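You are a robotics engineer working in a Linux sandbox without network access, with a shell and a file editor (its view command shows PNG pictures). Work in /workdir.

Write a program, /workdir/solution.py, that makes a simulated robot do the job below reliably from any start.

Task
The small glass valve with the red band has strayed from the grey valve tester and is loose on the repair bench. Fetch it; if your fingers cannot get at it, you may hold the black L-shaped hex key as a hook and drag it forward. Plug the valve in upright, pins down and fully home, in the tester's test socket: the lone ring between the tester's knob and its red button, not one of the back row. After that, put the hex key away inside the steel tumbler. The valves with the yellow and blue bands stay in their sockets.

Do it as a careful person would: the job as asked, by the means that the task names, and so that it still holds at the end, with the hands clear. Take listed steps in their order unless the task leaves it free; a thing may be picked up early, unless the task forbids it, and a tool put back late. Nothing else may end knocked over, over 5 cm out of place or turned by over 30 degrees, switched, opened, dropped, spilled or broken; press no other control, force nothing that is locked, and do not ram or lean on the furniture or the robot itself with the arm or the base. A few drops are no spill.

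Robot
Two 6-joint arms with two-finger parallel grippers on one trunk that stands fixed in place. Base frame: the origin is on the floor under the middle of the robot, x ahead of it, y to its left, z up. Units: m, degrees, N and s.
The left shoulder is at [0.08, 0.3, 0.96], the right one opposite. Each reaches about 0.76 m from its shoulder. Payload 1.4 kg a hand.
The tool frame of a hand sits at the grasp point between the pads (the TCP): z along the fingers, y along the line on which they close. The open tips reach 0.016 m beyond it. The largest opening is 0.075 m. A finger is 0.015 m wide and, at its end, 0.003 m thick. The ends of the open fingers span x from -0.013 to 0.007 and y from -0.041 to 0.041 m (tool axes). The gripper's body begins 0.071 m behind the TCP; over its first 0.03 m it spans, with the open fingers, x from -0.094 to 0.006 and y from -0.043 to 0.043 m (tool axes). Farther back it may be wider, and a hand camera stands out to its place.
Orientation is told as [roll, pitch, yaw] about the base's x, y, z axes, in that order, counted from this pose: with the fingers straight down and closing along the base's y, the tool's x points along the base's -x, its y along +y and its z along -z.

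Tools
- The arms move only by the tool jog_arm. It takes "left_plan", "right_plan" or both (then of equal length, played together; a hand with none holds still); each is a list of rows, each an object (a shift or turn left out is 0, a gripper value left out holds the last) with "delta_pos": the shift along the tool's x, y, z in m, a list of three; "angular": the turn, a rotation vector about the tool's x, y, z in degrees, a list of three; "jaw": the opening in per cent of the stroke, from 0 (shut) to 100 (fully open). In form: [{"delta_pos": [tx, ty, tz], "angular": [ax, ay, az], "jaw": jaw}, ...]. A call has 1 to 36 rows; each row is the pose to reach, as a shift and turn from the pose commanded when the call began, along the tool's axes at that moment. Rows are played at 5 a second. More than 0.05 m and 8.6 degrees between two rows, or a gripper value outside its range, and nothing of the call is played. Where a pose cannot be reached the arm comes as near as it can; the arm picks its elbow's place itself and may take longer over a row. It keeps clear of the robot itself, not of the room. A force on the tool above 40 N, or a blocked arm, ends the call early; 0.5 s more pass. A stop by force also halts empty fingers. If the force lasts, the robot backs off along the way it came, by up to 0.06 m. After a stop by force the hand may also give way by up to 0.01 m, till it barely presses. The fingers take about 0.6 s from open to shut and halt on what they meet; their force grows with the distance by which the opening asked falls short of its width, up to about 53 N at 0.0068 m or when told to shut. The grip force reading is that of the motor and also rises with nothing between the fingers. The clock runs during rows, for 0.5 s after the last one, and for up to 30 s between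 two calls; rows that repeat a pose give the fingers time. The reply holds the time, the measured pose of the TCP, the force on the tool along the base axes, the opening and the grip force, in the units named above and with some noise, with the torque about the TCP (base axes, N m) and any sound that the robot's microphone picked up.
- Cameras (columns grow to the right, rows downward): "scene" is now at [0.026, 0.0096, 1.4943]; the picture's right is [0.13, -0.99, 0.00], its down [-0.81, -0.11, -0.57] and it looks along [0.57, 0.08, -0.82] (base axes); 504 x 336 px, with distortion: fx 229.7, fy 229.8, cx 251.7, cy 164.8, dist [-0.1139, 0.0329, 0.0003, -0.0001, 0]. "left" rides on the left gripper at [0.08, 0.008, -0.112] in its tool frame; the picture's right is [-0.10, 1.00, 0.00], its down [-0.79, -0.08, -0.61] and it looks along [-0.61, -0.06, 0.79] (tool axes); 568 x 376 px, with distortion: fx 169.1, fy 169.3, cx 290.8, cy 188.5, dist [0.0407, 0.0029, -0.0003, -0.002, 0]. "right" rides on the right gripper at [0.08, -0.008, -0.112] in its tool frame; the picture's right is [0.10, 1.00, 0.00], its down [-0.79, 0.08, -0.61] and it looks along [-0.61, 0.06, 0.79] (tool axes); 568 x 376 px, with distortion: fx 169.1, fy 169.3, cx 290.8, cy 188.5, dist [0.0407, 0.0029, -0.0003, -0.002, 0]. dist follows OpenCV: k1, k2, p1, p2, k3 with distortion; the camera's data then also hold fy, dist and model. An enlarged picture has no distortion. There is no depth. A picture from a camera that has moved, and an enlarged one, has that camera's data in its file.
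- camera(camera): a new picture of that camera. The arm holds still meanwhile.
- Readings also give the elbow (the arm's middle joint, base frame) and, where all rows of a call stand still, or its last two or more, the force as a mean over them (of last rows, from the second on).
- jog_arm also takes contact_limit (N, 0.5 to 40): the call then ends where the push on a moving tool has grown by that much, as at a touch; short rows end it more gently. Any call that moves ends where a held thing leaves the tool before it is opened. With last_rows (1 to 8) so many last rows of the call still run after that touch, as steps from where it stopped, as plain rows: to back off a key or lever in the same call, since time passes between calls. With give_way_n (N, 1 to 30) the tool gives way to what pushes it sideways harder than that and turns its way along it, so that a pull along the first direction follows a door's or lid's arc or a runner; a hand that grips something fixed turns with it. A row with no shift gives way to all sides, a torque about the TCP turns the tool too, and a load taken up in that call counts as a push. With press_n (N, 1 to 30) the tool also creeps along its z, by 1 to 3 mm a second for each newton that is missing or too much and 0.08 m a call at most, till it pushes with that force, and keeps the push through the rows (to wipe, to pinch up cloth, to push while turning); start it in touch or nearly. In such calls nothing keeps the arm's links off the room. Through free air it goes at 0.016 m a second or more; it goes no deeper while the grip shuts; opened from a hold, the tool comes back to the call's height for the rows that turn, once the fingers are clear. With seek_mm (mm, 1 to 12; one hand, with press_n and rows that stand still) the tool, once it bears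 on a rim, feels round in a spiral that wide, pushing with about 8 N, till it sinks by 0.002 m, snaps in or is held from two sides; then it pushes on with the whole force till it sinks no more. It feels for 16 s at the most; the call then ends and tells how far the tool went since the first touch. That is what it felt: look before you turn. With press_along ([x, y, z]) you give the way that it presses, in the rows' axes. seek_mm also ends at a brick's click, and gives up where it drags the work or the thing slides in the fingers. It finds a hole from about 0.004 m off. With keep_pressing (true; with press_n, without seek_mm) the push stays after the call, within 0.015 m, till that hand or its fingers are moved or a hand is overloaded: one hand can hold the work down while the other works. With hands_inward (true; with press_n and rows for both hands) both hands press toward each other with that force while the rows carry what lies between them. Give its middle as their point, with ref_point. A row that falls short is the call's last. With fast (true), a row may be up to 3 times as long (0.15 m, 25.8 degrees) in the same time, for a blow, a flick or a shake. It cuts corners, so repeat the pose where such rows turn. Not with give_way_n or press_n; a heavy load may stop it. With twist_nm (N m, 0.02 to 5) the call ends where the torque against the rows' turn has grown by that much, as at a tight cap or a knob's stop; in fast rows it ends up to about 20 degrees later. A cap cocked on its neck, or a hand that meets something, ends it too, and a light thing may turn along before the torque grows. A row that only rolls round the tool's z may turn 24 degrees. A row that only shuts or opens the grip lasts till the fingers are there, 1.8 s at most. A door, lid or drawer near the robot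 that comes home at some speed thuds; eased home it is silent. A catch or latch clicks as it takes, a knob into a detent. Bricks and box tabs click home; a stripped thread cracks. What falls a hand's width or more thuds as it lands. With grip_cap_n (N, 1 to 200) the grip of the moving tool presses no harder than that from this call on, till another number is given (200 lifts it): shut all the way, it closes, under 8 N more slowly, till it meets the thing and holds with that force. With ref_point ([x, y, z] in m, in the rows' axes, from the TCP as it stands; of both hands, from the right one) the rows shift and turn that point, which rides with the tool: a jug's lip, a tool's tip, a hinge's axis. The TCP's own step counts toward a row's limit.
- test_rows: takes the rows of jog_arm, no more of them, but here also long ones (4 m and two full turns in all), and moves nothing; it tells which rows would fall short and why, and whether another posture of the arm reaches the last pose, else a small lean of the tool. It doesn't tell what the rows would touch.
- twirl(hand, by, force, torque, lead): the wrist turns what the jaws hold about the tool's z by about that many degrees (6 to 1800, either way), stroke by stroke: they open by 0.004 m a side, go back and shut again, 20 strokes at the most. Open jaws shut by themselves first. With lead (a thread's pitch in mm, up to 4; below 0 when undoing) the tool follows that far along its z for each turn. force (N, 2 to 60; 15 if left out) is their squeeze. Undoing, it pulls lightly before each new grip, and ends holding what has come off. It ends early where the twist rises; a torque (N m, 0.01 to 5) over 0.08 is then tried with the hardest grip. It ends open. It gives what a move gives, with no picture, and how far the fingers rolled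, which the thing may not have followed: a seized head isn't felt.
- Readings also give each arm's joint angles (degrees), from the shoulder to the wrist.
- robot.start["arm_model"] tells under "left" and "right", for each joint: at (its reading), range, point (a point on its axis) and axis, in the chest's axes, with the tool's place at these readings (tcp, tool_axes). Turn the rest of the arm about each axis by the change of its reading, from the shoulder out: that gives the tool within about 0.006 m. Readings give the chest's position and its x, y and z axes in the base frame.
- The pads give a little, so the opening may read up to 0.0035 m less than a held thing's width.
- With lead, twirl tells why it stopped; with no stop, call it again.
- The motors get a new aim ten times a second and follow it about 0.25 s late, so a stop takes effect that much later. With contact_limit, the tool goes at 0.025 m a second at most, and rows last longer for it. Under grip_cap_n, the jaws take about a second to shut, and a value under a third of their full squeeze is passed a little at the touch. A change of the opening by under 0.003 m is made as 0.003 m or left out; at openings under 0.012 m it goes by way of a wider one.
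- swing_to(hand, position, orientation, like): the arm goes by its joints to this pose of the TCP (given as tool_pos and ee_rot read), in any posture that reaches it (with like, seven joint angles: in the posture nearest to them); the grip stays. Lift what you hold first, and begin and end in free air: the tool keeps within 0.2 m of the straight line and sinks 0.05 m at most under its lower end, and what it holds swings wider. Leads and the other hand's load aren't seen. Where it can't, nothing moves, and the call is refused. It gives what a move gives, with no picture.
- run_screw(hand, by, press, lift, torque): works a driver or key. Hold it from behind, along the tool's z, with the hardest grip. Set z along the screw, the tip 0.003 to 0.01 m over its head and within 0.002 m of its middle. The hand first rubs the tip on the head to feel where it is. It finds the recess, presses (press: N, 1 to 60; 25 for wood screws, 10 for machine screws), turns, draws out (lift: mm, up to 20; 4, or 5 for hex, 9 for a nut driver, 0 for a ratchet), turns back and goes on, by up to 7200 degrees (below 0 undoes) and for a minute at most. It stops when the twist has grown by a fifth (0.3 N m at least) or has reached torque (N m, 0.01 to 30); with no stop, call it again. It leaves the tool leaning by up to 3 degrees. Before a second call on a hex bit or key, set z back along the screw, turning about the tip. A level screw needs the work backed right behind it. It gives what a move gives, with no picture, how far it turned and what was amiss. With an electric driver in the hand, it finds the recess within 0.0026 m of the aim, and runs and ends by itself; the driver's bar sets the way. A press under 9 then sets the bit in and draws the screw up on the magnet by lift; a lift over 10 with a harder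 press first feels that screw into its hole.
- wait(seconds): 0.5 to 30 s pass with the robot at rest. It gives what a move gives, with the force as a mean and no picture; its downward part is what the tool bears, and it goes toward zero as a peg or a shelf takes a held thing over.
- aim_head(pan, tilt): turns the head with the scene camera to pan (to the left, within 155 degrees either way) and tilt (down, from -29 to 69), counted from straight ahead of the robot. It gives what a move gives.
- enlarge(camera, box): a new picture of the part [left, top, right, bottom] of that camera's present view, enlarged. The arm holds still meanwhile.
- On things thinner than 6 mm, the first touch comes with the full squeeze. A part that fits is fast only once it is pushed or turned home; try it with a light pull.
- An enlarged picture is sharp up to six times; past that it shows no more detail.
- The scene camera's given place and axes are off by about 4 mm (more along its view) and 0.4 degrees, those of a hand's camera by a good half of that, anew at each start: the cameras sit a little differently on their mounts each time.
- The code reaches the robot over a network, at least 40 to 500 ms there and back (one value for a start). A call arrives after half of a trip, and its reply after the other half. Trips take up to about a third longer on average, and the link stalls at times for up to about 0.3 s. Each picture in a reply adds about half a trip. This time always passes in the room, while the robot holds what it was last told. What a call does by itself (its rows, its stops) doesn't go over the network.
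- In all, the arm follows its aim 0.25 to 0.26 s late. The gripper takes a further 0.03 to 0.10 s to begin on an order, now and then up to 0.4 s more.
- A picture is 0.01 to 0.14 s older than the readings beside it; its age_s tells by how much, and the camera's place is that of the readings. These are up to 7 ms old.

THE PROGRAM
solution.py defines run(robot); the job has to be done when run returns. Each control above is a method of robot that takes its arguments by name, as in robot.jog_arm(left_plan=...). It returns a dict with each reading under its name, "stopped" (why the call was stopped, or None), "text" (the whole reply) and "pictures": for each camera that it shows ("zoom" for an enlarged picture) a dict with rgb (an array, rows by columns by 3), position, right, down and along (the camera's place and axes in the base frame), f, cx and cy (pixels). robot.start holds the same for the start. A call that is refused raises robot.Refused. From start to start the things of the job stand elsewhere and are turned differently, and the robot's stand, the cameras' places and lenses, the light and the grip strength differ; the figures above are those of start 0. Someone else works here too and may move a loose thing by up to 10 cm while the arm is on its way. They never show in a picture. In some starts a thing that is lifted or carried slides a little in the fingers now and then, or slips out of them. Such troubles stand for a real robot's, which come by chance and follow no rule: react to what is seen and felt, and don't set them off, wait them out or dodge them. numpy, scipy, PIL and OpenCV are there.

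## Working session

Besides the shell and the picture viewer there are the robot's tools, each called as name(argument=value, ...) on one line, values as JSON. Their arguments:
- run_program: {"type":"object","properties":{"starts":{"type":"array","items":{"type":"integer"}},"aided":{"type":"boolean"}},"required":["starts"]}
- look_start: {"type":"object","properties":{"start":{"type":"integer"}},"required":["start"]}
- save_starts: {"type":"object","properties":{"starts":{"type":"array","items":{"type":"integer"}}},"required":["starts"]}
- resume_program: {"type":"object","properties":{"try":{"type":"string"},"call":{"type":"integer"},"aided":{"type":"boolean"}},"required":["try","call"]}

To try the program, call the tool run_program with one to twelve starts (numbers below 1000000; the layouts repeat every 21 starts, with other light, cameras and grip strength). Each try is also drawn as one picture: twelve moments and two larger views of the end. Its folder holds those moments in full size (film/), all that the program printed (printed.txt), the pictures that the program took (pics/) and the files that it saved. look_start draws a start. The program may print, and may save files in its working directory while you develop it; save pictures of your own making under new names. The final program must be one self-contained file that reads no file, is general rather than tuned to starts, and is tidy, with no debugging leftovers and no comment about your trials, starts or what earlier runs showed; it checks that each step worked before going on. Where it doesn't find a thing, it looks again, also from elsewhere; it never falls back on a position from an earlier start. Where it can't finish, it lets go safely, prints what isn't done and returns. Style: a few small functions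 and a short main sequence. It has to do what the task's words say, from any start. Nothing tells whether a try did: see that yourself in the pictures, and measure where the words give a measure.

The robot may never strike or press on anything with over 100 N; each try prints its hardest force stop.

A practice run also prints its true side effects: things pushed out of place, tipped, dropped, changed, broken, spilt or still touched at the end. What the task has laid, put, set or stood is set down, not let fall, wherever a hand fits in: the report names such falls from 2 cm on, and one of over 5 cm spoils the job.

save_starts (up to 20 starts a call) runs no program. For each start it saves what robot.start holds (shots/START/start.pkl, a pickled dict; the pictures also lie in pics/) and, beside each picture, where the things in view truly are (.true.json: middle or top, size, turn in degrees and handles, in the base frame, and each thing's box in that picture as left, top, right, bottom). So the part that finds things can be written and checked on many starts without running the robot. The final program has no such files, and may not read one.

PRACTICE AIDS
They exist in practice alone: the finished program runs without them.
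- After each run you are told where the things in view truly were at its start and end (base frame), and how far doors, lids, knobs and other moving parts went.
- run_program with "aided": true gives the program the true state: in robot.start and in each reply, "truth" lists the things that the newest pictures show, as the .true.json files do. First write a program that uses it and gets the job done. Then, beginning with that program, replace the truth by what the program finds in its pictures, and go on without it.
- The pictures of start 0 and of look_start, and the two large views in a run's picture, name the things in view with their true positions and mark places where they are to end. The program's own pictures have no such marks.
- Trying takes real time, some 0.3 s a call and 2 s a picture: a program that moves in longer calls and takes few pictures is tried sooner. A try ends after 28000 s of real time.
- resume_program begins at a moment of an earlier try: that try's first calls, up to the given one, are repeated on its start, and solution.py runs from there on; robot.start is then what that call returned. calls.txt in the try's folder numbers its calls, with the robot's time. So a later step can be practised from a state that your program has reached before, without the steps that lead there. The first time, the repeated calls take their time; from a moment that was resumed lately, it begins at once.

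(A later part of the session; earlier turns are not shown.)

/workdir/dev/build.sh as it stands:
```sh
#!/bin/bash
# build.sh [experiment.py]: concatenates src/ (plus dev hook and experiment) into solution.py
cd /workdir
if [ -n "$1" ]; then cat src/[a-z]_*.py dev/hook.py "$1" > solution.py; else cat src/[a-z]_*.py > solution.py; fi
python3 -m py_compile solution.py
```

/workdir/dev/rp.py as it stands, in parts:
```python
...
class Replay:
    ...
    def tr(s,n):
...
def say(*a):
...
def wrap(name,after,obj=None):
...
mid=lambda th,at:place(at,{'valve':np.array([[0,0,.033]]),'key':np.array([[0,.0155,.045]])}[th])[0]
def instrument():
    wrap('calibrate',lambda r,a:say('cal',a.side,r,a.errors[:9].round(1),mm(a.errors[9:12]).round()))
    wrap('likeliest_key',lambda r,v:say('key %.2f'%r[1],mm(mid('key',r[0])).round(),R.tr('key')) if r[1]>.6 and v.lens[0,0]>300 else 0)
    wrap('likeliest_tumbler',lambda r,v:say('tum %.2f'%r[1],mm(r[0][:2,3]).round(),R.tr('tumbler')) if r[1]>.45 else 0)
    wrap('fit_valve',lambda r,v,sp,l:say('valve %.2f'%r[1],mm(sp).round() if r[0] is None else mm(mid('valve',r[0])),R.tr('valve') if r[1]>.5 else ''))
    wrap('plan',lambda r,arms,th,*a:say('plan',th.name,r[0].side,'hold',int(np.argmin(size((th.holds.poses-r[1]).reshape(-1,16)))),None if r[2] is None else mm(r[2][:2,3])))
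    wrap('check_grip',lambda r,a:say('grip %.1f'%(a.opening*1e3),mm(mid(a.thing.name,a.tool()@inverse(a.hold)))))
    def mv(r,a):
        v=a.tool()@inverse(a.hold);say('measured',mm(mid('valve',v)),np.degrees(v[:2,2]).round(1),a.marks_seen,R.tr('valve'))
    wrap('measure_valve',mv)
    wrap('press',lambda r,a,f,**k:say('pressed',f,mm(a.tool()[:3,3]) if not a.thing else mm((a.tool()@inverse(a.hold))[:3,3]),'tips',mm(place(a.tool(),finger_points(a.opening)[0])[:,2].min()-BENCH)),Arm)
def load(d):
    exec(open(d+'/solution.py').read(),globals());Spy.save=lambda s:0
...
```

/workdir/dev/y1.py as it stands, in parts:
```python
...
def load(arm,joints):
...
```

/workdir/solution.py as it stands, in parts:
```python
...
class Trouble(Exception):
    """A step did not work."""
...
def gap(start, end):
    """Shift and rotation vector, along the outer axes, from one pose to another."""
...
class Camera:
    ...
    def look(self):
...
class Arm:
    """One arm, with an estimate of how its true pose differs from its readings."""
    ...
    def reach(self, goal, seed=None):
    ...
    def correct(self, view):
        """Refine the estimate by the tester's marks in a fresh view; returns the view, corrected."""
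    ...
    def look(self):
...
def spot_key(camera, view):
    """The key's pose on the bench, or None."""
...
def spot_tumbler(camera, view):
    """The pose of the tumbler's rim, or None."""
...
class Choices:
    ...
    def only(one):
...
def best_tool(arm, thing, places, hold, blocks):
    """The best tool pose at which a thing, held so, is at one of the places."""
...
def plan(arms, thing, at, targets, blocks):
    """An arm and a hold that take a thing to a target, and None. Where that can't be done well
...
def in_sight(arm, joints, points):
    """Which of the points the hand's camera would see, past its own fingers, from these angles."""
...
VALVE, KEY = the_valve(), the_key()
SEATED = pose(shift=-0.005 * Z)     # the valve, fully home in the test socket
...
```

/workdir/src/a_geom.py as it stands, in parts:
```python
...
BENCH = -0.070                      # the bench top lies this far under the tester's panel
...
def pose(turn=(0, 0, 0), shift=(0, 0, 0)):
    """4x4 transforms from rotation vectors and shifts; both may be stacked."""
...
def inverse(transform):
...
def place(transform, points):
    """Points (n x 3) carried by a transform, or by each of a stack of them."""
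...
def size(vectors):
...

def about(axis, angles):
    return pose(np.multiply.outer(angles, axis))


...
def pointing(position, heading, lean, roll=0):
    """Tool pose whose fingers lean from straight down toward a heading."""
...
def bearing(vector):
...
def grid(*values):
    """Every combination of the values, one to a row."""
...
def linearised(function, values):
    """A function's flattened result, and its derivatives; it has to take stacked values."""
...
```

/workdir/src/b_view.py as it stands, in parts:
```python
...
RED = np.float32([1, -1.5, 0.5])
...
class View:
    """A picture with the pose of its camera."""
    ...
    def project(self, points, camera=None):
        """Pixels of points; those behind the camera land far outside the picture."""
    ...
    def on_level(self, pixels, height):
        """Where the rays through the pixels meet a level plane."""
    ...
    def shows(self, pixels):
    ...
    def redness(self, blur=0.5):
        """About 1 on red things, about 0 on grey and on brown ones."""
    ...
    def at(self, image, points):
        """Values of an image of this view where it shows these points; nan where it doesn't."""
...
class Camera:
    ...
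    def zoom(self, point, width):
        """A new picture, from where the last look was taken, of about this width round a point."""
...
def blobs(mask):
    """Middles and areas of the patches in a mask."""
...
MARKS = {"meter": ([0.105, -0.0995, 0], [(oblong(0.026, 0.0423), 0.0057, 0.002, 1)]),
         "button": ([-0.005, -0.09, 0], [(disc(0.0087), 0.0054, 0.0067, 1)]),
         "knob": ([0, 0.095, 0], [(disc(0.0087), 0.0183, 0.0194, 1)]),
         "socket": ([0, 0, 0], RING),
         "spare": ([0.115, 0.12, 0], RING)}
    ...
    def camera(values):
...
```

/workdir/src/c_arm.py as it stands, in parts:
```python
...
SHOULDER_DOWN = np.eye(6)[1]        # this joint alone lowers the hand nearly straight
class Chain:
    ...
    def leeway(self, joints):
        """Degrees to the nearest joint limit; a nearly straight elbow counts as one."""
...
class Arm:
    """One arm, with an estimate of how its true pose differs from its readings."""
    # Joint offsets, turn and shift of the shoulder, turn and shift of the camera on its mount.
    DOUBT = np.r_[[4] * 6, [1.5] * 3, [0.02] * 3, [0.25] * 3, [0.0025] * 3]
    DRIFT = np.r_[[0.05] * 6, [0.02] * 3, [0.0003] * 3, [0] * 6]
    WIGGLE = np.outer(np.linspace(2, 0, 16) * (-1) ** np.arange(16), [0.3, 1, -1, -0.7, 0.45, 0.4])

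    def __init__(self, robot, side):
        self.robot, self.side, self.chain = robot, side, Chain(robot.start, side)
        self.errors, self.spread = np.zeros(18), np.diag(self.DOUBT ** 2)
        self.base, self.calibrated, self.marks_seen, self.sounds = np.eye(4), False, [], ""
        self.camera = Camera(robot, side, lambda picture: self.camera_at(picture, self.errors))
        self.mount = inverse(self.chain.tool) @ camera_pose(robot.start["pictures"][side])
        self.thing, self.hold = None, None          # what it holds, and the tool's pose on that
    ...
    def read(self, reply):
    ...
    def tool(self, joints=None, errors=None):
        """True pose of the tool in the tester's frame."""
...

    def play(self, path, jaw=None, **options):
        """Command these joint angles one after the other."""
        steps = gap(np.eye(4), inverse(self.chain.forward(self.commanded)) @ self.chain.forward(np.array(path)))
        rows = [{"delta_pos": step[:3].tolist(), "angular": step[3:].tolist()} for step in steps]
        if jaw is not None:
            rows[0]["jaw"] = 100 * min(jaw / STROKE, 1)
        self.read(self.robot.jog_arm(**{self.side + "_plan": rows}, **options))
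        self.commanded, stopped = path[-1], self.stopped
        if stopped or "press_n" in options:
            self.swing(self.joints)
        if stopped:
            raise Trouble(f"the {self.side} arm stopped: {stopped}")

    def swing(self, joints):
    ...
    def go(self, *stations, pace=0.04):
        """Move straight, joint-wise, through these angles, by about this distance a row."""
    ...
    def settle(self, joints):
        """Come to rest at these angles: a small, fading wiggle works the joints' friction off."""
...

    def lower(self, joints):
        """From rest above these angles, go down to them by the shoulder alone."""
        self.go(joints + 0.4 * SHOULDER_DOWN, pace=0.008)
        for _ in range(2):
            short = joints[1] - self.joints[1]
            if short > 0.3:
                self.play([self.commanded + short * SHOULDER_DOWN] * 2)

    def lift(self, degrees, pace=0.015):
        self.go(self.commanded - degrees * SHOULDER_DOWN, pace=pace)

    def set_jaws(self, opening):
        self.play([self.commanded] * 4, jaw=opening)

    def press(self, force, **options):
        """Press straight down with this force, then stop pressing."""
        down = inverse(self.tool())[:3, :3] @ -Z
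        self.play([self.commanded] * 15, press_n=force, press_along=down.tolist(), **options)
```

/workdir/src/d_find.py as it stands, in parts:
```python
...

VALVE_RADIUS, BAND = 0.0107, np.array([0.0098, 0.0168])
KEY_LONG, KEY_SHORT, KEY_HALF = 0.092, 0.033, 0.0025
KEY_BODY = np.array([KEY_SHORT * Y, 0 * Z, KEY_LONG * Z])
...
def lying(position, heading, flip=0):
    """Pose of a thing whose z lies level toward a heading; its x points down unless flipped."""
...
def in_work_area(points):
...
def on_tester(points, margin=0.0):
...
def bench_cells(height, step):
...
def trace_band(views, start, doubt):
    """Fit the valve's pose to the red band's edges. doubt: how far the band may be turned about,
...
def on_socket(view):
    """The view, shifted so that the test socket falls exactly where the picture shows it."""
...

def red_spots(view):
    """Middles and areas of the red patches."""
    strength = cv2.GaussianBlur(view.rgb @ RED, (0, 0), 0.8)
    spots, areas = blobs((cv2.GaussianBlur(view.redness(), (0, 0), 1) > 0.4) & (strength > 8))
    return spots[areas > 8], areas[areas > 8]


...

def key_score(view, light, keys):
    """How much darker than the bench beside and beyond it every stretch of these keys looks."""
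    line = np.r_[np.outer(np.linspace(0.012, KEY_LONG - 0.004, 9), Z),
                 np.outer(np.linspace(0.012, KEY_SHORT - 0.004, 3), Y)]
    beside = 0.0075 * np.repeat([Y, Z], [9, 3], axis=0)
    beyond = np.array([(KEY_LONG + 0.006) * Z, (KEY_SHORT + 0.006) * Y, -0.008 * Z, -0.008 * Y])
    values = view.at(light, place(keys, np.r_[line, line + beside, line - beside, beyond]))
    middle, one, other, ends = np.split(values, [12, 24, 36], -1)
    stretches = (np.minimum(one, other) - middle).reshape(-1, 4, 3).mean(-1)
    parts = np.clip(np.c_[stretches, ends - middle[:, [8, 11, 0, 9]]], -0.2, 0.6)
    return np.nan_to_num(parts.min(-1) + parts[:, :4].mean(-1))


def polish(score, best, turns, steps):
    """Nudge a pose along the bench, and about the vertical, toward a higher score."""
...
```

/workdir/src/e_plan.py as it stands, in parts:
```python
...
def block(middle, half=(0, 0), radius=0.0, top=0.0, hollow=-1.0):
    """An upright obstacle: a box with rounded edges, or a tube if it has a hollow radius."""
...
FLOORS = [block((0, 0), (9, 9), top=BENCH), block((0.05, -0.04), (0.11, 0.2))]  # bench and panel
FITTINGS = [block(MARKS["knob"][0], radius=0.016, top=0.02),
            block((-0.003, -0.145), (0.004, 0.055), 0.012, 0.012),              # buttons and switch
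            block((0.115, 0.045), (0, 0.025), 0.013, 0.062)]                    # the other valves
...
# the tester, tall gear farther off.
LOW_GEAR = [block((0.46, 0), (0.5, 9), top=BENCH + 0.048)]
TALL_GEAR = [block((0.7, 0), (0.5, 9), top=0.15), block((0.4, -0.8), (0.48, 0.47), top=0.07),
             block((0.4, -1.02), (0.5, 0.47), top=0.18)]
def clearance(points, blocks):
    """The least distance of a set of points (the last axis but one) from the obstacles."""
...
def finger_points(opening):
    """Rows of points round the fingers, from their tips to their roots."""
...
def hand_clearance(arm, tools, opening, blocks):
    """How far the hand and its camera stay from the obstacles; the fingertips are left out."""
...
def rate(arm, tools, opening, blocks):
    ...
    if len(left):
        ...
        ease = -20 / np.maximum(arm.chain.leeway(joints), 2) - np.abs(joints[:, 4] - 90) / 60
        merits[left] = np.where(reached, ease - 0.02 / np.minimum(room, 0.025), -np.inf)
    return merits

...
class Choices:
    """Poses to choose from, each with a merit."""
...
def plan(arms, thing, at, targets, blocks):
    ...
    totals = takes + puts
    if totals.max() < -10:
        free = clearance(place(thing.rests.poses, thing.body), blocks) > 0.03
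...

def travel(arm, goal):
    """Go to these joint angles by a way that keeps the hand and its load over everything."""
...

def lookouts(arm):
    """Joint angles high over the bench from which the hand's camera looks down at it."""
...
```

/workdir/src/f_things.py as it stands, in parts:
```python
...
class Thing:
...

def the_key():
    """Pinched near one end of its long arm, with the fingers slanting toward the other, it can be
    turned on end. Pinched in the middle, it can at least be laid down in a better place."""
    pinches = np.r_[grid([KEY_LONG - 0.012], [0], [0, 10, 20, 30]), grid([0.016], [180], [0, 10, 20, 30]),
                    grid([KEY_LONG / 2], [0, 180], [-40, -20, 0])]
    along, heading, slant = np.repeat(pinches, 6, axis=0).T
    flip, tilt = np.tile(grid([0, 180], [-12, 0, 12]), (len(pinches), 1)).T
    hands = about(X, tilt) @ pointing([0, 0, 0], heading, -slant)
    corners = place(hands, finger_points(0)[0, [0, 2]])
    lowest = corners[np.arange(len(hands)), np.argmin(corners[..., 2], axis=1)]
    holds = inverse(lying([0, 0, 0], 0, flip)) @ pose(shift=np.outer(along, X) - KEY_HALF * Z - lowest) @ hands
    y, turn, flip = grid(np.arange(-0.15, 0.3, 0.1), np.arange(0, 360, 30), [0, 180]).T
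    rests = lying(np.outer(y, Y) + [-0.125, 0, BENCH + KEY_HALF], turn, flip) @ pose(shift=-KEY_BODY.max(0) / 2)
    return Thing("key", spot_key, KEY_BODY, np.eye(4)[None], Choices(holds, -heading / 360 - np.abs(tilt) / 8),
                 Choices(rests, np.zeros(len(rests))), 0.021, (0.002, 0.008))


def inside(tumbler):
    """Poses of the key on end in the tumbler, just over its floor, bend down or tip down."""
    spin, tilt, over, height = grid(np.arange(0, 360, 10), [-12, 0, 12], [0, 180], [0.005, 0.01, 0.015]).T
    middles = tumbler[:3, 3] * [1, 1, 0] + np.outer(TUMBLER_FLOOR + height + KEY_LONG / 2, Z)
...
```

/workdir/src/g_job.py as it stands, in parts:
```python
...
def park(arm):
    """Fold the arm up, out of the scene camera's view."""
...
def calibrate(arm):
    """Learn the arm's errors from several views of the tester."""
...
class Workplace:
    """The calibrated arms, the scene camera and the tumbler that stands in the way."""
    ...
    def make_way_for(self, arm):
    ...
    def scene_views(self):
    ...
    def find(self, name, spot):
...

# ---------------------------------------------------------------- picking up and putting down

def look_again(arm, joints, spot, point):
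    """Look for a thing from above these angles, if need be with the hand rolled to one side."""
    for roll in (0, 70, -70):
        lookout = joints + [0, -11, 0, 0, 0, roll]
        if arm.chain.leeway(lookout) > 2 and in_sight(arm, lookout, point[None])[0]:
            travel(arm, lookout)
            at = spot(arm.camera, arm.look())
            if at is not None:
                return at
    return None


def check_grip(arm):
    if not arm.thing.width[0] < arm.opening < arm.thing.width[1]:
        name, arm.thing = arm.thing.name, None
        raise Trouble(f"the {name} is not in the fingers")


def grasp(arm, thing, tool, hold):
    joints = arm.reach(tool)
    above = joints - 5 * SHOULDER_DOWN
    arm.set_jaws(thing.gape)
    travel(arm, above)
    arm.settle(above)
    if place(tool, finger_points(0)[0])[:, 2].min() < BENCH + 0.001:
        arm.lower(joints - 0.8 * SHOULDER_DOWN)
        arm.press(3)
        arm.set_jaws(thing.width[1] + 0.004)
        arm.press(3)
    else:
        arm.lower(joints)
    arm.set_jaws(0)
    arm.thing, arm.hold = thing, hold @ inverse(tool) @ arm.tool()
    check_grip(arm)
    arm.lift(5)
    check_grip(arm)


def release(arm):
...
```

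View /workdir/dev/v.png

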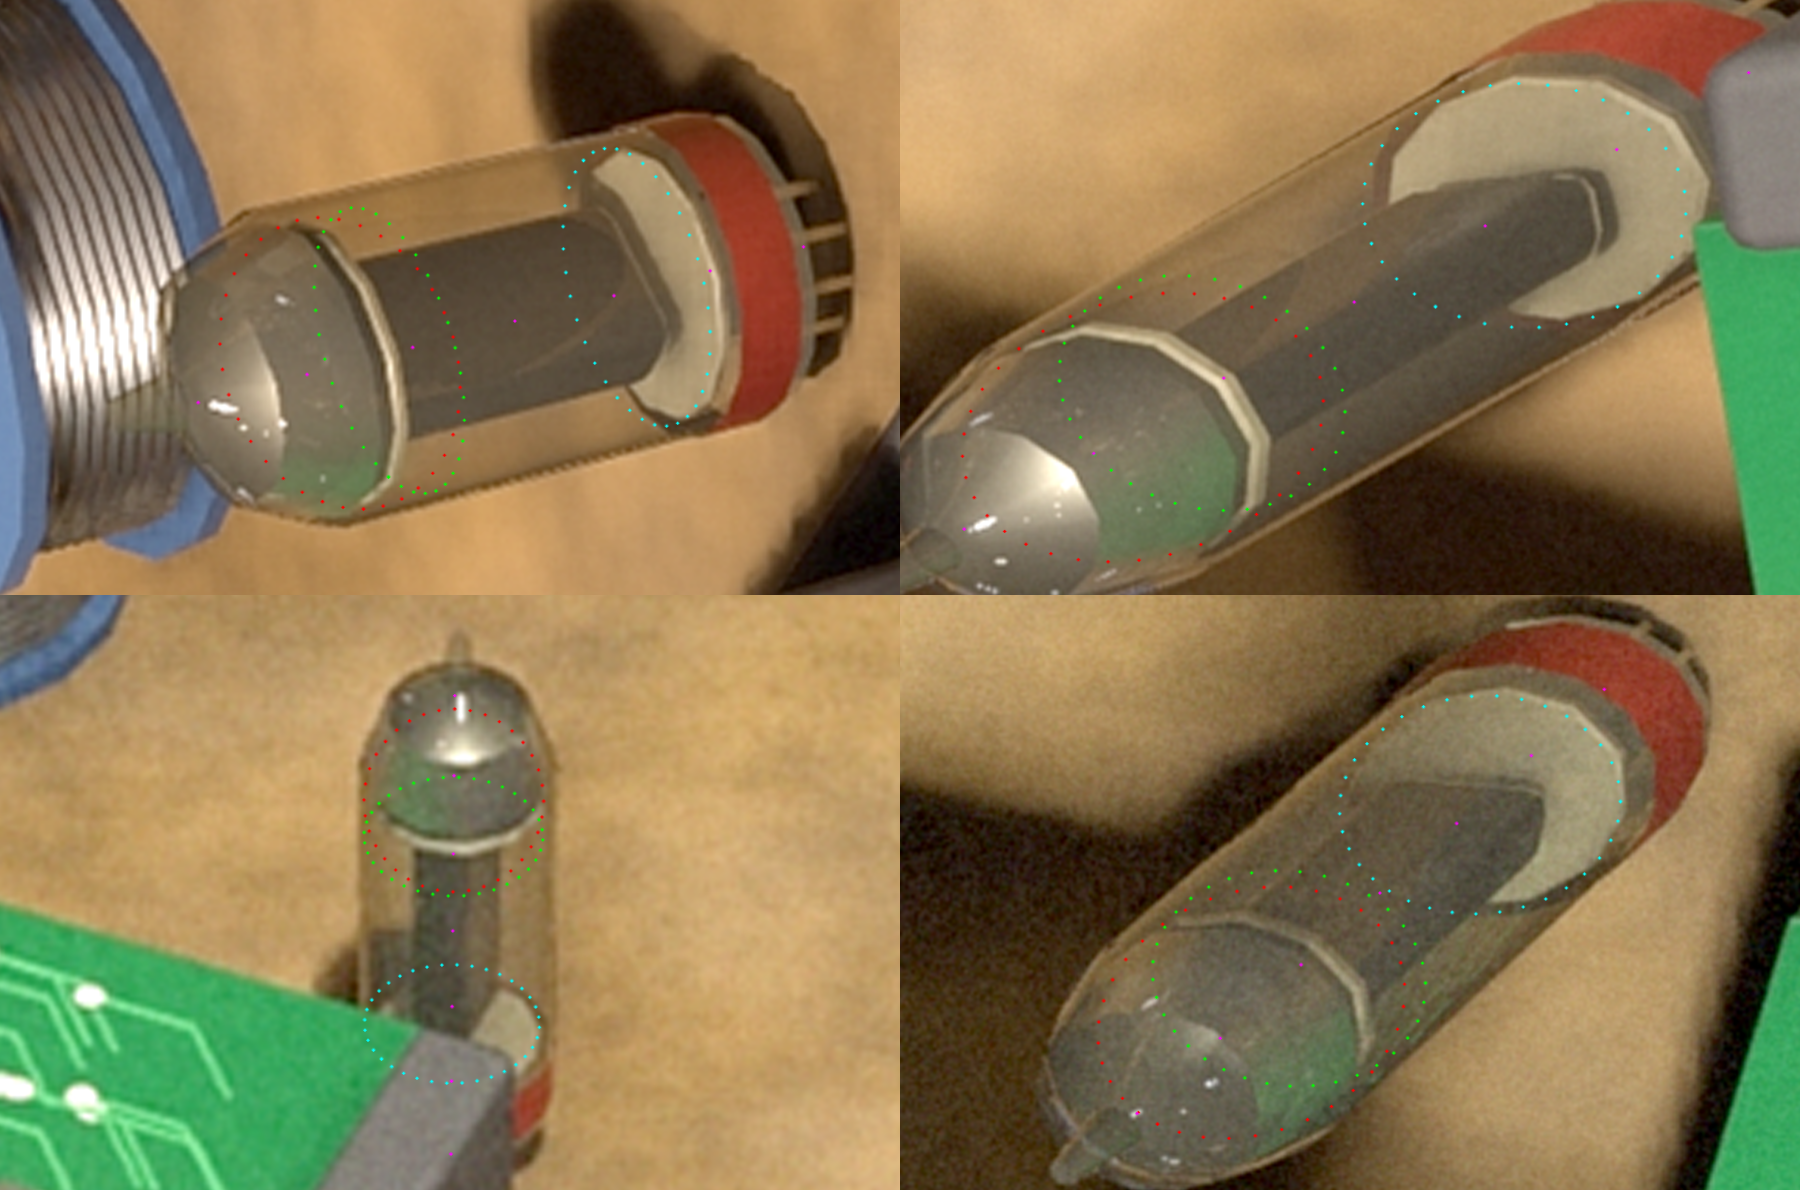

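```bash
cd /workdir; cat > dev/t17.py <<'E'
exec(open('/workdir/dev/dl.py').read())
mm=lambda v:(np.asarray(v)*1e3).round(1)
def unit(v): return v/(size(v)[...,None]+1e-12)
def body_parts(view,valves):
    scale=view.scale(valves[:,:3,3].mean(0))
    rgb=np.log(cv2.GaussianBlur(view.rgb,(0,0),max(.5,.0003*scale))+4);warm=rgb[...,0]-rgb[...,2];light=rgb[...,1:].mean(-1)
    eyes=place(inverse(valves),view.eye[None])[:,0]-.055*Z
    facing=valves@about(Z,bearing(eyes))
    rise=np.degrees(np.arcsin(eyes[:,2]/size(eyes)))
    head=facing@pose(shift=.056*Z)@about(-Y,rise)
    arc=about(Z,np.linspace(-60,60,9))[:,:3,0]
    mica,up,down=(view.at(light,place(facing,r*arc+z*Z)) for r,z in((.0089,.0515),(.0083,.0535),(.0103,.0499)))
    ridge=np.minimum(mica-up,mica-down).reshape(-1,3,3).mean(-1)
    spokes=about(X,np.linspace(-100,100,9))[:,:3,2]
    dome=(sum(view.at(warm,place(head,r*spokes)) for r in(.0115,.014))-sum(view.at(warm,place(head,r*spokes)) for r in(.004,.007))).reshape(-1,3,3).mean(-1)/2
    core=[view.at(warm,place(facing,grid([0],[y],[.030,.034,.038]))).mean(-1) for y in(-.0085,-.002,.002,.0085)]
    core=np.stack([core[0]-core[1],core[3]-core[2]],-1)
    return ridge,dome,core
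def body_score(view,valves):
    ridge,dome,core=body_parts(view,valves)
    p=np.c_[np.clip(ridge/.3,-1,1),np.clip(dome/.5,-1,1),np.clip(core/.4,-1,1)]
    return np.nan_to_num(p[:,:3].min(-1)+p[:,:3].mean(-1)+p[:,3:6].mean(-1)+p[:,6:].mean(-1))/4
if __name__=='__main__':
  O=pickle.load(open('/workdir/dev/valves.pkl','rb'));F=[]
  for o in O:
    v=View(o[3],o[4]);c=o[5]-.033*Z
    if '*' not in o[2]: continue
    cells=bench_cells(BENCH,.0015);cells=cells[v.shows(v.project(cells+.05*Z))]
    if not len(cells): continue
    t=time.time();P=pose(shift=cells);s=body_score(v,P);near=size(cells-c)<.012;t=time.time()-t
    f=np.argmax(np.where(size(cells-c)>.025,s,-1))
    F.append((round(s[f].item(),2),o[0][4:],o[1],o[2],mm(cells[f,:2]).round().tolist()))
    if near.any():
        b,sc=polish(lambda p:body_score(v,p),P[np.argmax(s*near)],(0,),(.0004,))
        print(o[0][4:],o[1],o[2],'%.1f'%(v.scale(c)/1e3),'true %.2f %.2f'%(s[near].max(),sc),mm(b[:2,3]-c[:2]),np.hstack(body_parts(v,b[None]))[0],'false',F[-1][0],'%.1fs'%t)
  print(*sorted(F)[::-1][:8],sep='\n')
E
python3 dev/t17.py
```

```text
start1 6 scene* 0.9 true 0.00 0.00 [-197.7 -472.7] [ nan  nan  nan  nan  nan 0.01  nan  nan] false 0.24 0.3s
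start1 34 scene* 0.9 true 0.92 0.97 [1.5 0.6] [0.29 0.65 0.48 0.46 0.49 0.43 0.58 0.42] false 0.41 0.5s
start1 38 scene* 0.9 true 0.85 0.90 [1.5 0.6] [0.23 0.65 0.48 0.44 0.49 0.44 0.5  0.42] false 0.41 0.5s
start1 40 scene* 0.9 true 0.96 0.99 [1.5 0.2] [0.32 0.72 0.31 0.43 0.52 0.5  0.51 0.4 ] false 0.38 0.5s
start1 78 right* 2.3 true 0.56 0.73 [-2.3  1. ] [ 0.29  0.51  0.29 -0.28 -0.24  0.65  0.42  0.53] false 0.37 0.1s
start1 83 left* 3.6 true 0.02 0.05 [ -4.5 -11.4] [-0.08 -0.07 -0.06  0.32  0.13  0.11 -0.06  0.34] false 0.04 0.0s
start11 8 scene* 0.9 true 0.59 0.74 [0.7 0.7] [0.09 0.37 0.29 0.5  0.51 0.38 0.4  0.38] false 0.41 0.6s
start11 12 scene* 0.9 true 0.57 0.67 [0.4 1. ] [0.05 0.23 0.3  0.49 0.5  0.32 0.47 0.44] false 0.42 0.6s
start11 13 scene* 1.4 true 0.65 0.80 [0.4 0.2] [0.14 0.35 0.48 0.5  0.51 0.41 0.47 0.42] false 0.42 0.3s
start11 28 left* 2.7 true 0.68 0.87 [5.3 3.2] [0.34 0.63 0.64 0.77 0.48 0.73 0.13 0.26] false 0.12 0.0s
start14 6 scene* 0.9 true 0.00 0.00 [-263.7 -124.7] [  nan   nan   nan -0.07  0.05   nan   nan   nan] false 0.25 0.2s
start14 8 scene* 0.9 true 0.70 0.77 [0.8 0.6] [0.14 0.35 0.4  0.45 0.46 0.42 0.6  0.32] false 0.42 0.6s
start14 12 scene* 0.9 true 0.66 0.73 [0.8 0.6] [0.09 0.34 0.36 0.45 0.46 0.41 0.56 0.37] false 0.39 0.5s
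start14 13 scene* 1.7 true 0.75 0.81 [1.2 0.6] [0.19 0.58 0.26 0.51 0.46 0.44 0.59 0.3 ] false 0.47 0.2s
start14 28 left* 2.6 true 0.29 0.71 [1.1 3.3] [0.28 0.27 0.18 0.83 0.52 0.64 0.13 0.21] false 0.29 0.0s
start3 6 scene* 0.9 true 0.00 0.00 [-221.7  -58.7] [ nan  nan  nan -0.1  nan  nan  nan  nan] false 0.25 0.3s
start3 8 scene* 0.9 true 0.83 0.83 [ 0.  -0.5] [0.19 0.61 0.37 0.42 0.44 0.39 0.47 0.37] false 0.39 0.7s
start3 12 scene* 0.9 true 0.81 0.82 [-0.4 -0.5] [0.19 0.46 0.32 0.43 0.45 0.39 0.46 0.34] false 0.38 0.6s
start3 13 scene* 1.4 true 0.63 0.72 [-0.8  0.7] [0.1  0.54 0.2  0.54 0.46 0.36 0.56 0.4 ] false 0.38 0.3s
start3 28 left* 2.6 true 0.26 0.30 [-6.7  0.7] [-0.02 -0.03 -0.05  0.48  0.16  0.58  0.59  0.17] false 0.29 0.1s
start8 6 scene* 0.9 true 0.00 0.00 [-200.7  -87.2] [  nan   nan   nan -0.01 -0.01   nan   nan   nan] false 0.24 0.2s
start8 8 scene* 0.9 true 0.88 0.88 [1.5 1.4] [0.24 0.54 0.48 0.46 0.47 0.39 0.55 0.34] false 0.36 0.7s
start8 12 scene* 0.9 true 0.88 0.89 [1.5 1.4] [0.24 0.55 0.47 0.46 0.46 0.38 0.56 0.34] false 0.36 0.6s
start8 13 scene* 1.2 true 0.95 0.97 [1.5 0.2] [0.31 0.49 0.33 0.43 0.47 0.49 0.43 0.35] false 0.36 0.3s
start8 28 left* 2.6 true 0.37 0.63 [ 1.1 10.7] [0.11 0.27 0.27 0.74 0.44 0.59 0.11 0.24] false 0.32 0.1s
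start4 9 scene* 0.9 true 0.00 0.00 [-265.2 -175.7] [  nan   nan   nan   nan -0.1   0.09   nan   nan] false 0.24 0.2s
start4 11 scene* 0.9 true 0.69 0.76 [0.4 0.2] [0.14 0.5  0.41 0.43 0.47 0.36 0.46 0.33] false 0.34 0.6s
start4 15 scene* 0.9 true 0.69 0.78 [ 0.4 -0.2] [0.15 0.45 0.33 0.4  0.49 0.39 0.46 0.33] false 0.38 0.6s
(0.77, 'start1', 103, 'left*', [170.0, 10.0])
(0.76, 'start3', 61, 'left*', [161.0, 12.0])
(0.74, 'start8', 93, 'left*', [161.0, 14.0])
(0.62, 'start14', 115, 'left*', [161.0, 15.0])
(0.61, 'start1', 69, 'left*', [168.0, -300.0])
(0.61, 'start1', 55, 'left*', [156.0, -440.0])
(0.59, 'start11', 9, 'scene*', [104.0, -444.0])
(0.58, 'start8', 141, 'scene*', [98.0, -428.0])
```

```bash
cd /workdir; python3 - <<'E'
import re
s=open('src/a_geom.py').read()
s=s.replace('''def about(axis, angles):''','''def unit(vectors):
    return vectors / (size(vectors)[..., None] + 1e-12)


def about(axis, angles):''')
open('src/a_geom.py','w').write(s)

s=open('src/c_arm.py').read()
a=s.index('    def lower(self')
s=s[:a]+'''    def lower(self, joints):
        """From rest above these angles, go down to them by the shoulder alone."""
        self.go(joints + 0.4 * SHOULDER_DOWN, pace=0.008)
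        for _ in range(2):
            short = joints[1] - self.joints[1]
            if short > 0.3:
                self.play([self.commanded + short * SHOULDER_DOWN] * 2)

    def touch(self, joints):
        """Go down till the hand, or its load, bears lightly on what it meets at these angles."""
        self.settle(joints - 1.5 * SHOULDER_DOWN)
        self.go(joints + 1.7 * SHOULDER_DOWN, pace=0.006)

    def push(self, joints, force):
        """Press straight down at these angles. The aim is moved by as much as each soft joint
        yields to the force, so that the hand stays as it is. The force swells and fades again."""
        rises = linearised(lambda joints: self.tool(joints)[..., 2, 3], joints)[1][0]
        yields = -np.degrees(np.degrees(rises)) / self.STIFFNESS
        self.play(joints + np.outer(np.interp(np.arange(25), [0, 9, 13, 23], [4, force, force, 4]), yields))

    def lift(self, degrees):
        self.go(self.commanded - degrees * SHOULDER_DOWN, pace=0.015)

    def set_jaws(self, opening):
        self.play([self.commanded] * 4, jaw=opening)


'''
s=s.replace('''    WIGGLE =''','''    STIFFNESS = np.array([80, 80, 80, 10, 10, 10])      # N m / rad
    WIGGLE =''')
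s=s.replace('''    def play(self, path, jaw=None, **options):''','''    def play(self, path, jaw=None):''').replace('''rows}, **options))''','''rows}))''')
s=s.replace('''        if stopped or "press_n" in options:
            self.swing(self.joints)
        if stopped:
''','''        if stopped:
            self.swing(self.joints)
''')
open('src/c_arm.py','w').write(s)

s=open('src/d_find.py').read()
a=s.index('def red_spots');b=s.index('def key_score')
s=s[:a]+'''def body_score(view, valves):
    """How well the view shows, at these poses, a bright mica arc between a grey dome and a grey
    core, with the wooden bench beside them."""
    logs = np.log(cv2.GaussianBlur(view.rgb, (0, 0), max(0.5, 0.0004 * view.scale(valves[0, :3, 3]))) + 4)
    warmth, light = logs[..., 0] - logs[..., 2], logs[..., 1:].mean(-1)
    eyes = unit(place(inverse(valves), view.eye[None])[:, 0] - MICA * Z)
    facing = valves @ pose(np.outer(bearing(eyes), Z), MICA * Z)
    dome = facing @ pose(np.outer(np.degrees(np.arcsin(eyes[:, 2])), -Y), 0.0045 * Z)
    arc, spokes = about(Z, np.linspace(-60, 60, 9))[:, :3, 0], about(X, np.linspace(-100, 100, 9))[:, :3, 2]
    mica, over, under = (view.at(light, place(facing, radius * arc + height * Z))
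                         for radius, height in ((0.0089, 0), (0.0083, 0.002), (0.0103, -0.0016)))
    ridge = np.clip(np.minimum(mica - over, mica - under).reshape(-1, 3, 3).mean(-1) / 0.25, -1, 1)
    outside, inside = (view.at(warmth, place(dome, radius * spokes)) for radius in (0.0125, 0.006))
    beside, core = (view.at(warmth, place(facing, grid([0], [-half, half], [-0.021, -0.017, -0.013])))
                    for half in (0.0085, 0.002))
    grey = np.clip(np.c_[outside - inside, beside - core].reshape(-1, 5, 3).mean(-1) / 0.45, -1, 1)
    return np.nan_to_num(ridge.min(-1) + ridge.mean(-1) + 2 * grey.mean(-1)) / 4


def likeliest_body(view):
    """The best match for a valve that stands on the bench, and its score."""
    height, width = view.rgb.shape[:2]
    pixels = grid(np.arange(0, width, 1.6), np.arange(0, height, 1.6))
    feet = view.on_level(pixels, BENCH + MICA) - MICA * Z
    plugged = clearance(view.on_level(pixels, MICA)[:, None], FITTINGS) < 0.01
    valves = pose(shift=feet[in_work_area(feet) & ~on_tester(feet) & ~plugged])
    if not len(valves):
        return None, 0
    return max((polish(lambda valves: body_score(view, valves), valve, [0], [0.0004])
                for valve in valves[np.argsort(-body_score(view, valves))[:3]]), key=lambda found: found[1])


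def red_spots(view):
    """Middles of the red patches that are about as large as the band, with the level under each."""
    strength = cv2.GaussianBlur(view.rgb @ RED, (0, 0), 0.8)
    for pixel, area in zip(*blobs((view.redness(1) > 0.35) & (strength > 8))):
        level = 0 if on_tester(view.on_level(pixel, 0.012)[0]) else BENCH
        spot = view.on_level(pixel, level + BAND.mean())[0]
        off_button = size(pixel - view.project(MARKS["button"][0] + 0.004 * Z)[0]) / view.scale(spot)
        if in_work_area(spot) and area > 8 and 4e-5 < area / view.scale(spot) ** 2 < 8e-4 and off_button > 0.015:
            yield spot, level


def fit_valve(view, spot, level):
    """Pose of a standing or lying valve whose band shows at a spot, and how well it fits."""
    upright = spot + 0.008 * unit((spot - view.eye) * [1, 1, 0])
    flat = view.on_level(view.project(spot), level + 1.6 * VALVE_RADIUS)[0] - 0.6 * VALVE_RADIUS * Z
    starts = [(pose(shift=upright), [0.5, 0.5, 0.01, 0.003, 0.003, 0.001])]
    starts += [(lying(flat, heading), [15, 1, 0.01, 0.001, 0.003, 0.003]) for heading in range(0, 180, 30)]
    valve, share = max((trace_band([view], start @ pose(shift=-BAND.mean() * Z), doubt) for start, doubt in starts),
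                       key=lambda fit: fit[1])
    if valve[2, 2] > 0.7:
        return pose(shift=valve[:3, 3] * [1, 1, 0] + level * Z), share[0]
    ends = valve @ pose([[0, 0, 0], [180, 0, 0]], [[0, 0, 0], [0, 0, BAND.sum()]])
    return ends[np.argmax(body_score(view, ends))], share[0]


def spot_valve(camera, view):
    """The valve's pose, by its body or else by its red band; or None."""
    valve, score = likeliest_body(view)
    if score > 0.5:
        valve, score = likeliest_body(camera.zoom(valve[:3, 3] + 0.04 * Z, 0.12))
        if score > 0.62:
            return valve
    for spot, _ in red_spots(view):
        close = camera.zoom(spot, 0.17)
        for spot, level in red_spots(close):
            valve, share = fit_valve(close, spot, level)
            if share > 0.6:
                return valve
    return None


'''+s[b:]
s=s.replace('''VALVE_RADIUS, BAND = 0.0107, np.array([0.0098, 0.0168])''','''VALVE_RADIUS, BAND, MICA = 0.0107, np.array([0.0098, 0.0168]), 0.0515''')
open('src/d_find.py','w').write(s)

s=open('src/e_plan.py').read()
s=s.replace('''LOW_GEAR = [block((0.46, 0), (0.5, 9), top=BENCH + 0.048)]''','''FEET = [block((0.464, 0), (0.5, 9), top=BENCH + 0.008)]
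LOW_GEAR = [block((0.482, 0), (0.5, 9), top=BENCH + 0.048)]''')
s=s.replace('''        merits[left] = np.where(reached, ease - 0.02 / np.minimum(room, 0.025), -np.inf)''','''        risk = 0.02 / np.minimum(room, 0.025) + 8 * (clearance(tips[left], FEET) < 0)
        merits[left] = np.where(reached, ease - risk, -np.inf)''')
s=s.replace("if totals.max() < -10:","if totals.max() < -7:")
a=s.index('def travel');b=s.index('def lookouts')
s=s[:a]+'''def travel(arm, goal, blocks=(block((0, 0), (9, 9), top=0.066),)):
    """Go to these joint angles by a way that keeps the hand and its load over the obstacles."""
    lifts, blocks = grid(*[np.arange(0, 33, 2)] * 2), [*FLOORS, *blocks]
    lifts = lifts[np.argsort(lifts.sum(1), kind="stable")]
    starts, ends = (end - lift[:, None] * SHOULDER_DOWN for end, lift in zip((arm.commanded, goal), lifts.T))
    tools = arm.tool(np.linspace(starts, ends, 24))
    tips = place(tools, np.r_[finger_points(arm.opening)[0], arm.load])
    room = np.minimum(hand_clearance(arm, tools, arm.opening, blocks),
                      clearance(tips, blocks + LOW_GEAR + TALL_GEAR)).min(0)
    room[np.minimum(arm.chain.leeway(starts), arm.chain.leeway(ends)) < 0] = -1
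    best = np.argmax(np.minimum(room, 0.028))
    arm.go(starts[best], ends[best], goal)


'''+s[b:]
open('src/e_plan.py','w').write(s)

s=open('src/f_things.py').read()
a=s.index('def the_key');b=s.index('def inside')
s=s[:a]+'''def the_key():
    """Pinched near one end of its long arm, with the fingers slanting toward the other, it can be
    turned on end. Pinched elsewhere, it can at least be laid down in a better place."""
    pinches = np.r_[grid([KEY_LONG - 0.012], [0], [0], [0, 10, 20, 30]), grid([0.016], [0], [180], [0, 10, 20, 30]),
                    grid([KEY_LONG / 2], [0], [0, 180], [-40, -20, 0]), grid([0], [0.02], [90, 270], [-40, -20, 0])]
    along, across, heading, slant = np.repeat(pinches, 6, axis=0).T
    flip, tilt = np.tile(grid([0, 180], [-12, 0, 12]), (len(pinches), 1)).T
    hands = about(X, tilt) @ pointing([0, 0, 0], 0, -slant)
    corners = place(hands, finger_points(0)[0, [0, 2]])
    lowest = corners[np.arange(len(hands)), np.argmin(corners[..., 2], axis=1)]
    holds = (inverse(lying([0, 0, 0], 0)) @ pose(np.outer(heading, Z), np.c_[along, across, 0 * along])
             @ about(X, flip) @ pose(shift=-KEY_HALF * Z - lowest) @ hands)
    merits = -0.5 * (heading > 0) - 100 * across - np.abs(tilt) / 6
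    y, turn, flip = grid(np.arange(-0.15, 0.3, 0.1), np.arange(0, 360, 30), [0, 180]).T
    rests = lying(np.outer(y, Y) + [-0.11, 0, BENCH + KEY_HALF], turn, flip) @ pose(shift=-KEY_BODY.max(0) / 2)
    return Thing("key", spot_key, KEY_BODY, np.eye(4)[None], Choices(holds, merits),
                 Choices(rests, np.zeros(len(rests))), 0.021, (0.002, 0.008))


'''+s[b:]
open('src/f_things.py','w').write(s)
E
sed -n '/^def plan/,/^def travel/p' src/e_plan.py | head -5; python3 dev/t7.py 0 14 10 18 16 11 44 4 2>&1 | cut -c1-190
```

```text
def plan(arms, thing, at, targets, blocks):
    """An arm and a hold that take a thing to a target, and None. Where that can't be done well
    in one go, they take it to a resting place for a second go, which is returned instead."""
    def table(places):
        return np.array([options(arm, thing, places, thing.holds, blocks)[1].max(1) for arm in arms])
0 lookouts [729, 411] [91, 51] 0.7
   valve left rest None pick 45 -2.6 [-2. 61. 49. 26. 89. -1.] put 45 -1.6 z-5 [23. 50. 53. 32. 89. -1.] 0.3s
   key left rest None pick 20 -4.0 [-14.  38.  92.  45.  71. 104.] put 70 -5.0 z-50 [ 35.  27. 114. -31.  86.  -2.] 5.1s
14 lookouts [729, 411] [92, 51] 0.7
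   valve left rest None pick 45 -2.6 [-2. 61. 49. 26. 89. -1.] put 45 -1.6 z-5 [23. 51. 53. 31. 89. -1.] 0.3s
   key left rest None pick 10 -3.7 [ -1.  62.  46.  71. 100. -97.] put 68 -5.2 z41 [ 38.  36.  99. -23.  88.  -1.] 4.9s
10 lookouts [674, 480] [83, 76] 0.6
   valve left rest None pick 49 -2.6 [ 3. 57. 58. 16. 92.  2.] put 49 -1.7 z-5 [27. 53. 50. 27. 87. -2.] 0.3s
   key left rest None pick 40 -2.0 [  5.  32. 103.   4.  89.  -1.] put 81 -3.7 z41 [ 50.  65.  61. -26.  91.  82.] 4.9s
18 lookouts [728, 411] [92, 51] 0.6
   valve left rest None pick 45 -2.6 [-2. 61. 48. 26. 89. -1.] put 45 -1.6 z-5 [23. 51. 53. 32. 89. -1.] 0.3s
   key left rest None pick 10 -3.0 [-9. 59. 51. 70. 80. 86.] put 68 -5.4 z41 [ 44.  51.  73. -11.  84.  -2.] 4.7s
16 lookouts [611, 560] [68, 97] 0.6
   valve left rest None pick 53 -1.9 [ 7. 53. 67.  7. 91.  1.] put 53 -1.7 z-5 [31. 55. 49. 23. 91.  1.] 0.3s
   key left rest None pick 20 -4.1 [  15.   40.   89.   45.  109. -105.] put 70 -4.9 z-50 [ 41.  35. 101. -26.  91.   0.] 4.9s
11 lookouts [464, 688] [24, 117] 0.7
   valve left rest [-0.04  0.04] pick 53 -2.1 [15. 58. 57. 12. 88. -2.] put 53 -2.4 z0 [37. 55. 47. 25. 91.  0.] 1.1s
   valve right rest None pick 45 -1.4 [20. 38. 74. 24. 83. -7.] put 45 -1.3 z-5 [15. 43. 67. 26. 88. -2.] 0.5s
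   key left rest None pick 12 -2.5 [17. 48. 71. 49. 89. 85.] put 78 -2.3 z-49 [ 50.  61.  58. -17.  88.   2.] 5.2s
44 lookouts [1692, 12] [247, 0] 0.7
   valve left rest None pick 45 -2.0 [-58.  20. 118.  -4.  89.  -1.] put 45 -1.2 z-5 [-22.   3. 123.   9.  89.  -1.] 0.5s
   key left rest None pick 20 -3.7 [ -30.   -2.  148.   30.  110. -102.] put 70 -5.0 z-50 [ 11.  23. 120. -33.  96.   2.] 3.6s
4 lookouts [1607, 0] [238, 0] 0.6
   valve left rest None pick 45 -2.0 [-67.  35.  96.   5.  92.   2.] put 45 -1.2 z-5 [-36.   7. 118.  10.  92.   2.] 0.4s
   key left rest None pick 10 -2.8 [-85.  48.  72.  68.  84.  38.] put 68 -5.3 z-49 [  1.  15. 130. -33.  86.  -1.] 3.9s
```

```bash
cd /workdir; python3 - <<'E'
s=open('src/g_job.py').read()
a=s.index('# ---------------------------------------------------------------- picking up')
s=s[:a]+'''# ---------------------------------------------------------------- picking up and putting down

def look_closely(arm, joints, spot, point):
    """Look for a thing from just above these angles, or else from higher up and from the sides."""
    for lift, roll in ((5, 0), (12, 0), (12, 70), (12, -70)):
        lookout = joints + [0, -lift, 0, 0, 0, roll]
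        if arm.chain.leeway(lookout) > 2 and in_sight(arm, lookout, point[None])[0]:
            travel(arm, lookout)
            arm.look()
            at = spot(arm.camera, arm.camera.zoom(point, 0.25))
            if at is not None:
                return at
    return None


def check_grip(arm):
    if not arm.thing.width[0] < arm.opening < arm.thing.width[1]:
        name, arm.thing = arm.thing.name, None
        raise Trouble(f"the {name} is not in the fingers")


def grasp(arm, thing, tool, hold):
    joints = arm.reach(tool)
    if np.abs(joints - 5 * SHOULDER_DOWN - arm.commanded).max() > 8:
        travel(arm, joints - 5 * SHOULDER_DOWN)
    arm.go(joints - 5 * SHOULDER_DOWN)
    if place(tool, finger_points(0)[0])[:, 2].min() < BENCH + 0.001:
        arm.touch(joints)
    else:
        arm.settle(joints - 2 * SHOULDER_DOWN)
        arm.lower(joints)
    arm.set_jaws(0)
    off = gap(np.eye(4), inverse(tool) @ arm.tool())       # the jaws themselves centre the thing
    arm.thing, arm.hold = thing, hold @ pose(off[4] * Y, off[:3] * [1, 0, 1])
    check_grip(arm)
    arm.lift(6)
    check_grip(arm)


def release(arm):
    gape, arm.thing = arm.thing.gape, None
    arm.set_jaws(gape)
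    arm.lift(8)


def put_down(work, arm, places):
    joints = arm.reach(best_tool(arm, arm.thing, places, arm.hold, work.blocks()))
    travel(arm, joints - 3 * SHOULDER_DOWN, work.blocks())
    arm.touch(joints)
    release(arm)


def fetch(work, thing, targets):
    """Get a thing into a hand that can take it to one of the targets; returns that arm."""
    at = None
    for _ in range(10):
        if at is None:
            at = work.find(thing.name, thing.spot)
        arm, hold, rest = plan(work.arms, thing, at, targets, work.blocks())
        work.make_way_for(arm)
        if not arm.calibrated:
            calibrate(arm)
        planned = place(at, thing.body)
        joints = arm.reach(best_tool(arm, thing, Choices.only(at), hold, work.blocks()))
        arm.set_jaws(thing.gape)
        at = look_closely(arm, joints, thing.spot, planned.mean(0))
        if at is None or size(place(at, thing.body) - planned).max() > 0.012:
            continue
        grasp(arm, thing, best_tool(arm, thing, Choices.only(at), hold, work.blocks()), hold)
        if rest is None:
            return arm
        put_down(work, arm, Choices.only(rest))
        at = rest
    raise Trouble(f"the {thing.name} could not be picked up")


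# ---------------------------------------------------------------- the job

def measure_valve(work, arm, expected):
    """The valve's pose at the socket, from the hand's camera and the scene camera together."""
    arm.look()
    work.scene.look()
    views = [arm.correct(arm.camera.zoom(0.02 * Z, 0.15)), work.scene.zoom(0.02 * Z, 0.15)]
    valve, shares = trace_band([on_socket(view) for view in views], expected, [1, 3, 0.01, 0.004, 0.002, 0.004])
    if shares.max() < 0.5:
        raise Trouble("the valve is not seen at the socket")
    return valve


def line_up(work, arm):
    """Hold the valve upright just over the socket; returns the tool's pose for it to be home."""
    for _ in range(4):
        home = best_tool(arm, VALVE, Choices.only(SEATED), arm.hold, work.blocks())
        arm.settle(arm.reach(pose(shift=0.02 * Z) @ home))
        check_grip(arm)
        upright, expected = home @ inverse(arm.hold), arm.tool() @ inverse(arm.hold)
        valve = measure_valve(work, arm, expected)
        arm.hold = inverse(valve) @ arm.tool()
        if size(place(valve, VALVE.body) - place(expected, VALVE.body)).max() < 0.0025:
            break
    return upright @ arm.hold


def push_home(arm, home):
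    """Set the valve on the socket and push ever harder, till it has snapped in and a bit more."""
    arm.sounds = ""
    arm.touch(arm.reach(pose(shift=0.007 * Z) @ home))
    for force in (12, 18, 24, 30):
        snapped = "snap" in arm.sounds
        arm.push(arm.reach(home), force)
        if snapped:
            break
    arm.swing(arm.joints)
    return "snap" in arm.sounds


def is_home(valve):
    return size(place(valve, VALVE.body) - place(SEATED, VALVE.body))[0] < 0.002 and valve[2, 2] > 0.995


def plug_valve(work):
    arm = fetch(work, VALVE, Choices.only(SEATED))
    over = best_tool(arm, VALVE, Choices.only(pose(shift=0.025 * Z)), arm.hold, work.blocks())
    travel(arm, arm.reach(over), work.blocks())
    for _ in range(4):
        home = line_up(work, arm)
        if push_home(arm, home):
            seated = home @ inverse(arm.hold)
            release(arm)
            if not is_home(measure_valve(work, arm, seated)):
                raise Trouble("the valve does not sit fully home")
            return
        arm.lift(3)
    raise Trouble("the valve does not snap into the socket")


def tumbler_has_moved(work):
    """Look at the tumbler once more; it is taken to be where it was unless it shows elsewhere."""
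    work.scene.look()
    known, seen = work.tumbler, spot_tumbler(work.scene, work.scene.zoom(work.tumbler[:3, 3], 0.45))
    work.tumbler = known if seen is None else seen
    return size(gap(known, work.tumbler)[:3]) > 0.008


def stow_key(work):
    arm = fetch(work, KEY, inside(work.tumbler))
    for _ in range(4):
        joints = arm.reach(best_tool(arm, KEY, inside(work.tumbler), arm.hold, work.blocks()))
        travel(arm, joints - 12 * SHOULDER_DOWN, work.blocks())
        arm.settle(joints - 12 * SHOULDER_DOWN)
        check_grip(arm)
        if tumbler_has_moved(work):
            continue
        arm.lower(joints)
        if not tumbler_has_moved(work):
            break
        arm.lift(12)
    release(arm)
    for camera, view in work.scene_views():
        if spot_key(camera, view) is not None:
            raise Trouble("the key lies on the bench")


def let_go(work):
    """Set down what a hand still holds, and take the hands out of the way."""
    for arm in work.arms:
        if arm.thing and arm.opening > arm.thing.width[0]:
            put_down(work, arm, arm.thing.rests)
        arm.thing = None
        arm.set_jaws(max(arm.opening, 0.055))
        park(arm)


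def persist(step, work):
    for _ in range(3):
        try:
            return step(work)
        except Trouble as trouble:
            print(f"Trying again, as {trouble}.")
            let_go(work)
    step(work)


def run(robot):
    steps = {plug_valve: "plugging the valve in", stow_key: "putting the key away"}
    try:
        work = Workplace(robot, [Arm(robot, side) for side in ("left", "right")])
        for step in list(steps):
            persist(step, work)
            del steps[step]
        let_go(work)
    except (Trouble, robot.Refused) as trouble:
        print(f"Not done: {' and '.join(steps.values())}, as {trouble}.")
'''
open('src/g_job.py','w').write(s)

s=open('dev/rp.py').read()
a=s.index("    wrap('fit_valve'");b=s.index("    wrap('plan'")
s=s[:a]+'''    wrap('likeliest_body',lambda r,v:say('body %.2f'%r[1],mm(mid('valve',r[0])),R.tr('valve')) if r[1]>.5 else 0)
    wrap('fit_valve',lambda r,v,sp,l:say('band %.2f'%r[1],mm(mid('valve',r[0])),r[0][:3,2].round(1),R.tr('valve') if r[1]>.5 else ''))
'''+s[b:]
a=s.index("    def mv(");b=s.index("def load(")
s=s[:a]+'''    wrap('measure_valve',lambda v,w,a,e:say('measured',mm(mid('valve',v)),np.degrees(v[:2,2]).round(1),'exp',mm(mid('valve',e)),R.tr('valve')))
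    wrap('push',lambda r,a,q,f:say('push',f,mm((a.tool()@inverse(a.hold))[:3,3])),Arm)
    wrap('touch',lambda r,a,q:say('touch',mm(gap(a.tool(q),a.tool())[:3]),'tips',mm(place(a.tool(),finger_points(a.opening)[0])[:,2].min()-BENCH)),Arm)
'''+s[b:]
s=s.replace("[:75]","[:50]")
open('dev/rp.py','w').write(s)
E
dev/build.sh dev/x0.py; wc -l solution.py
```

```text
1257 solution.py
```

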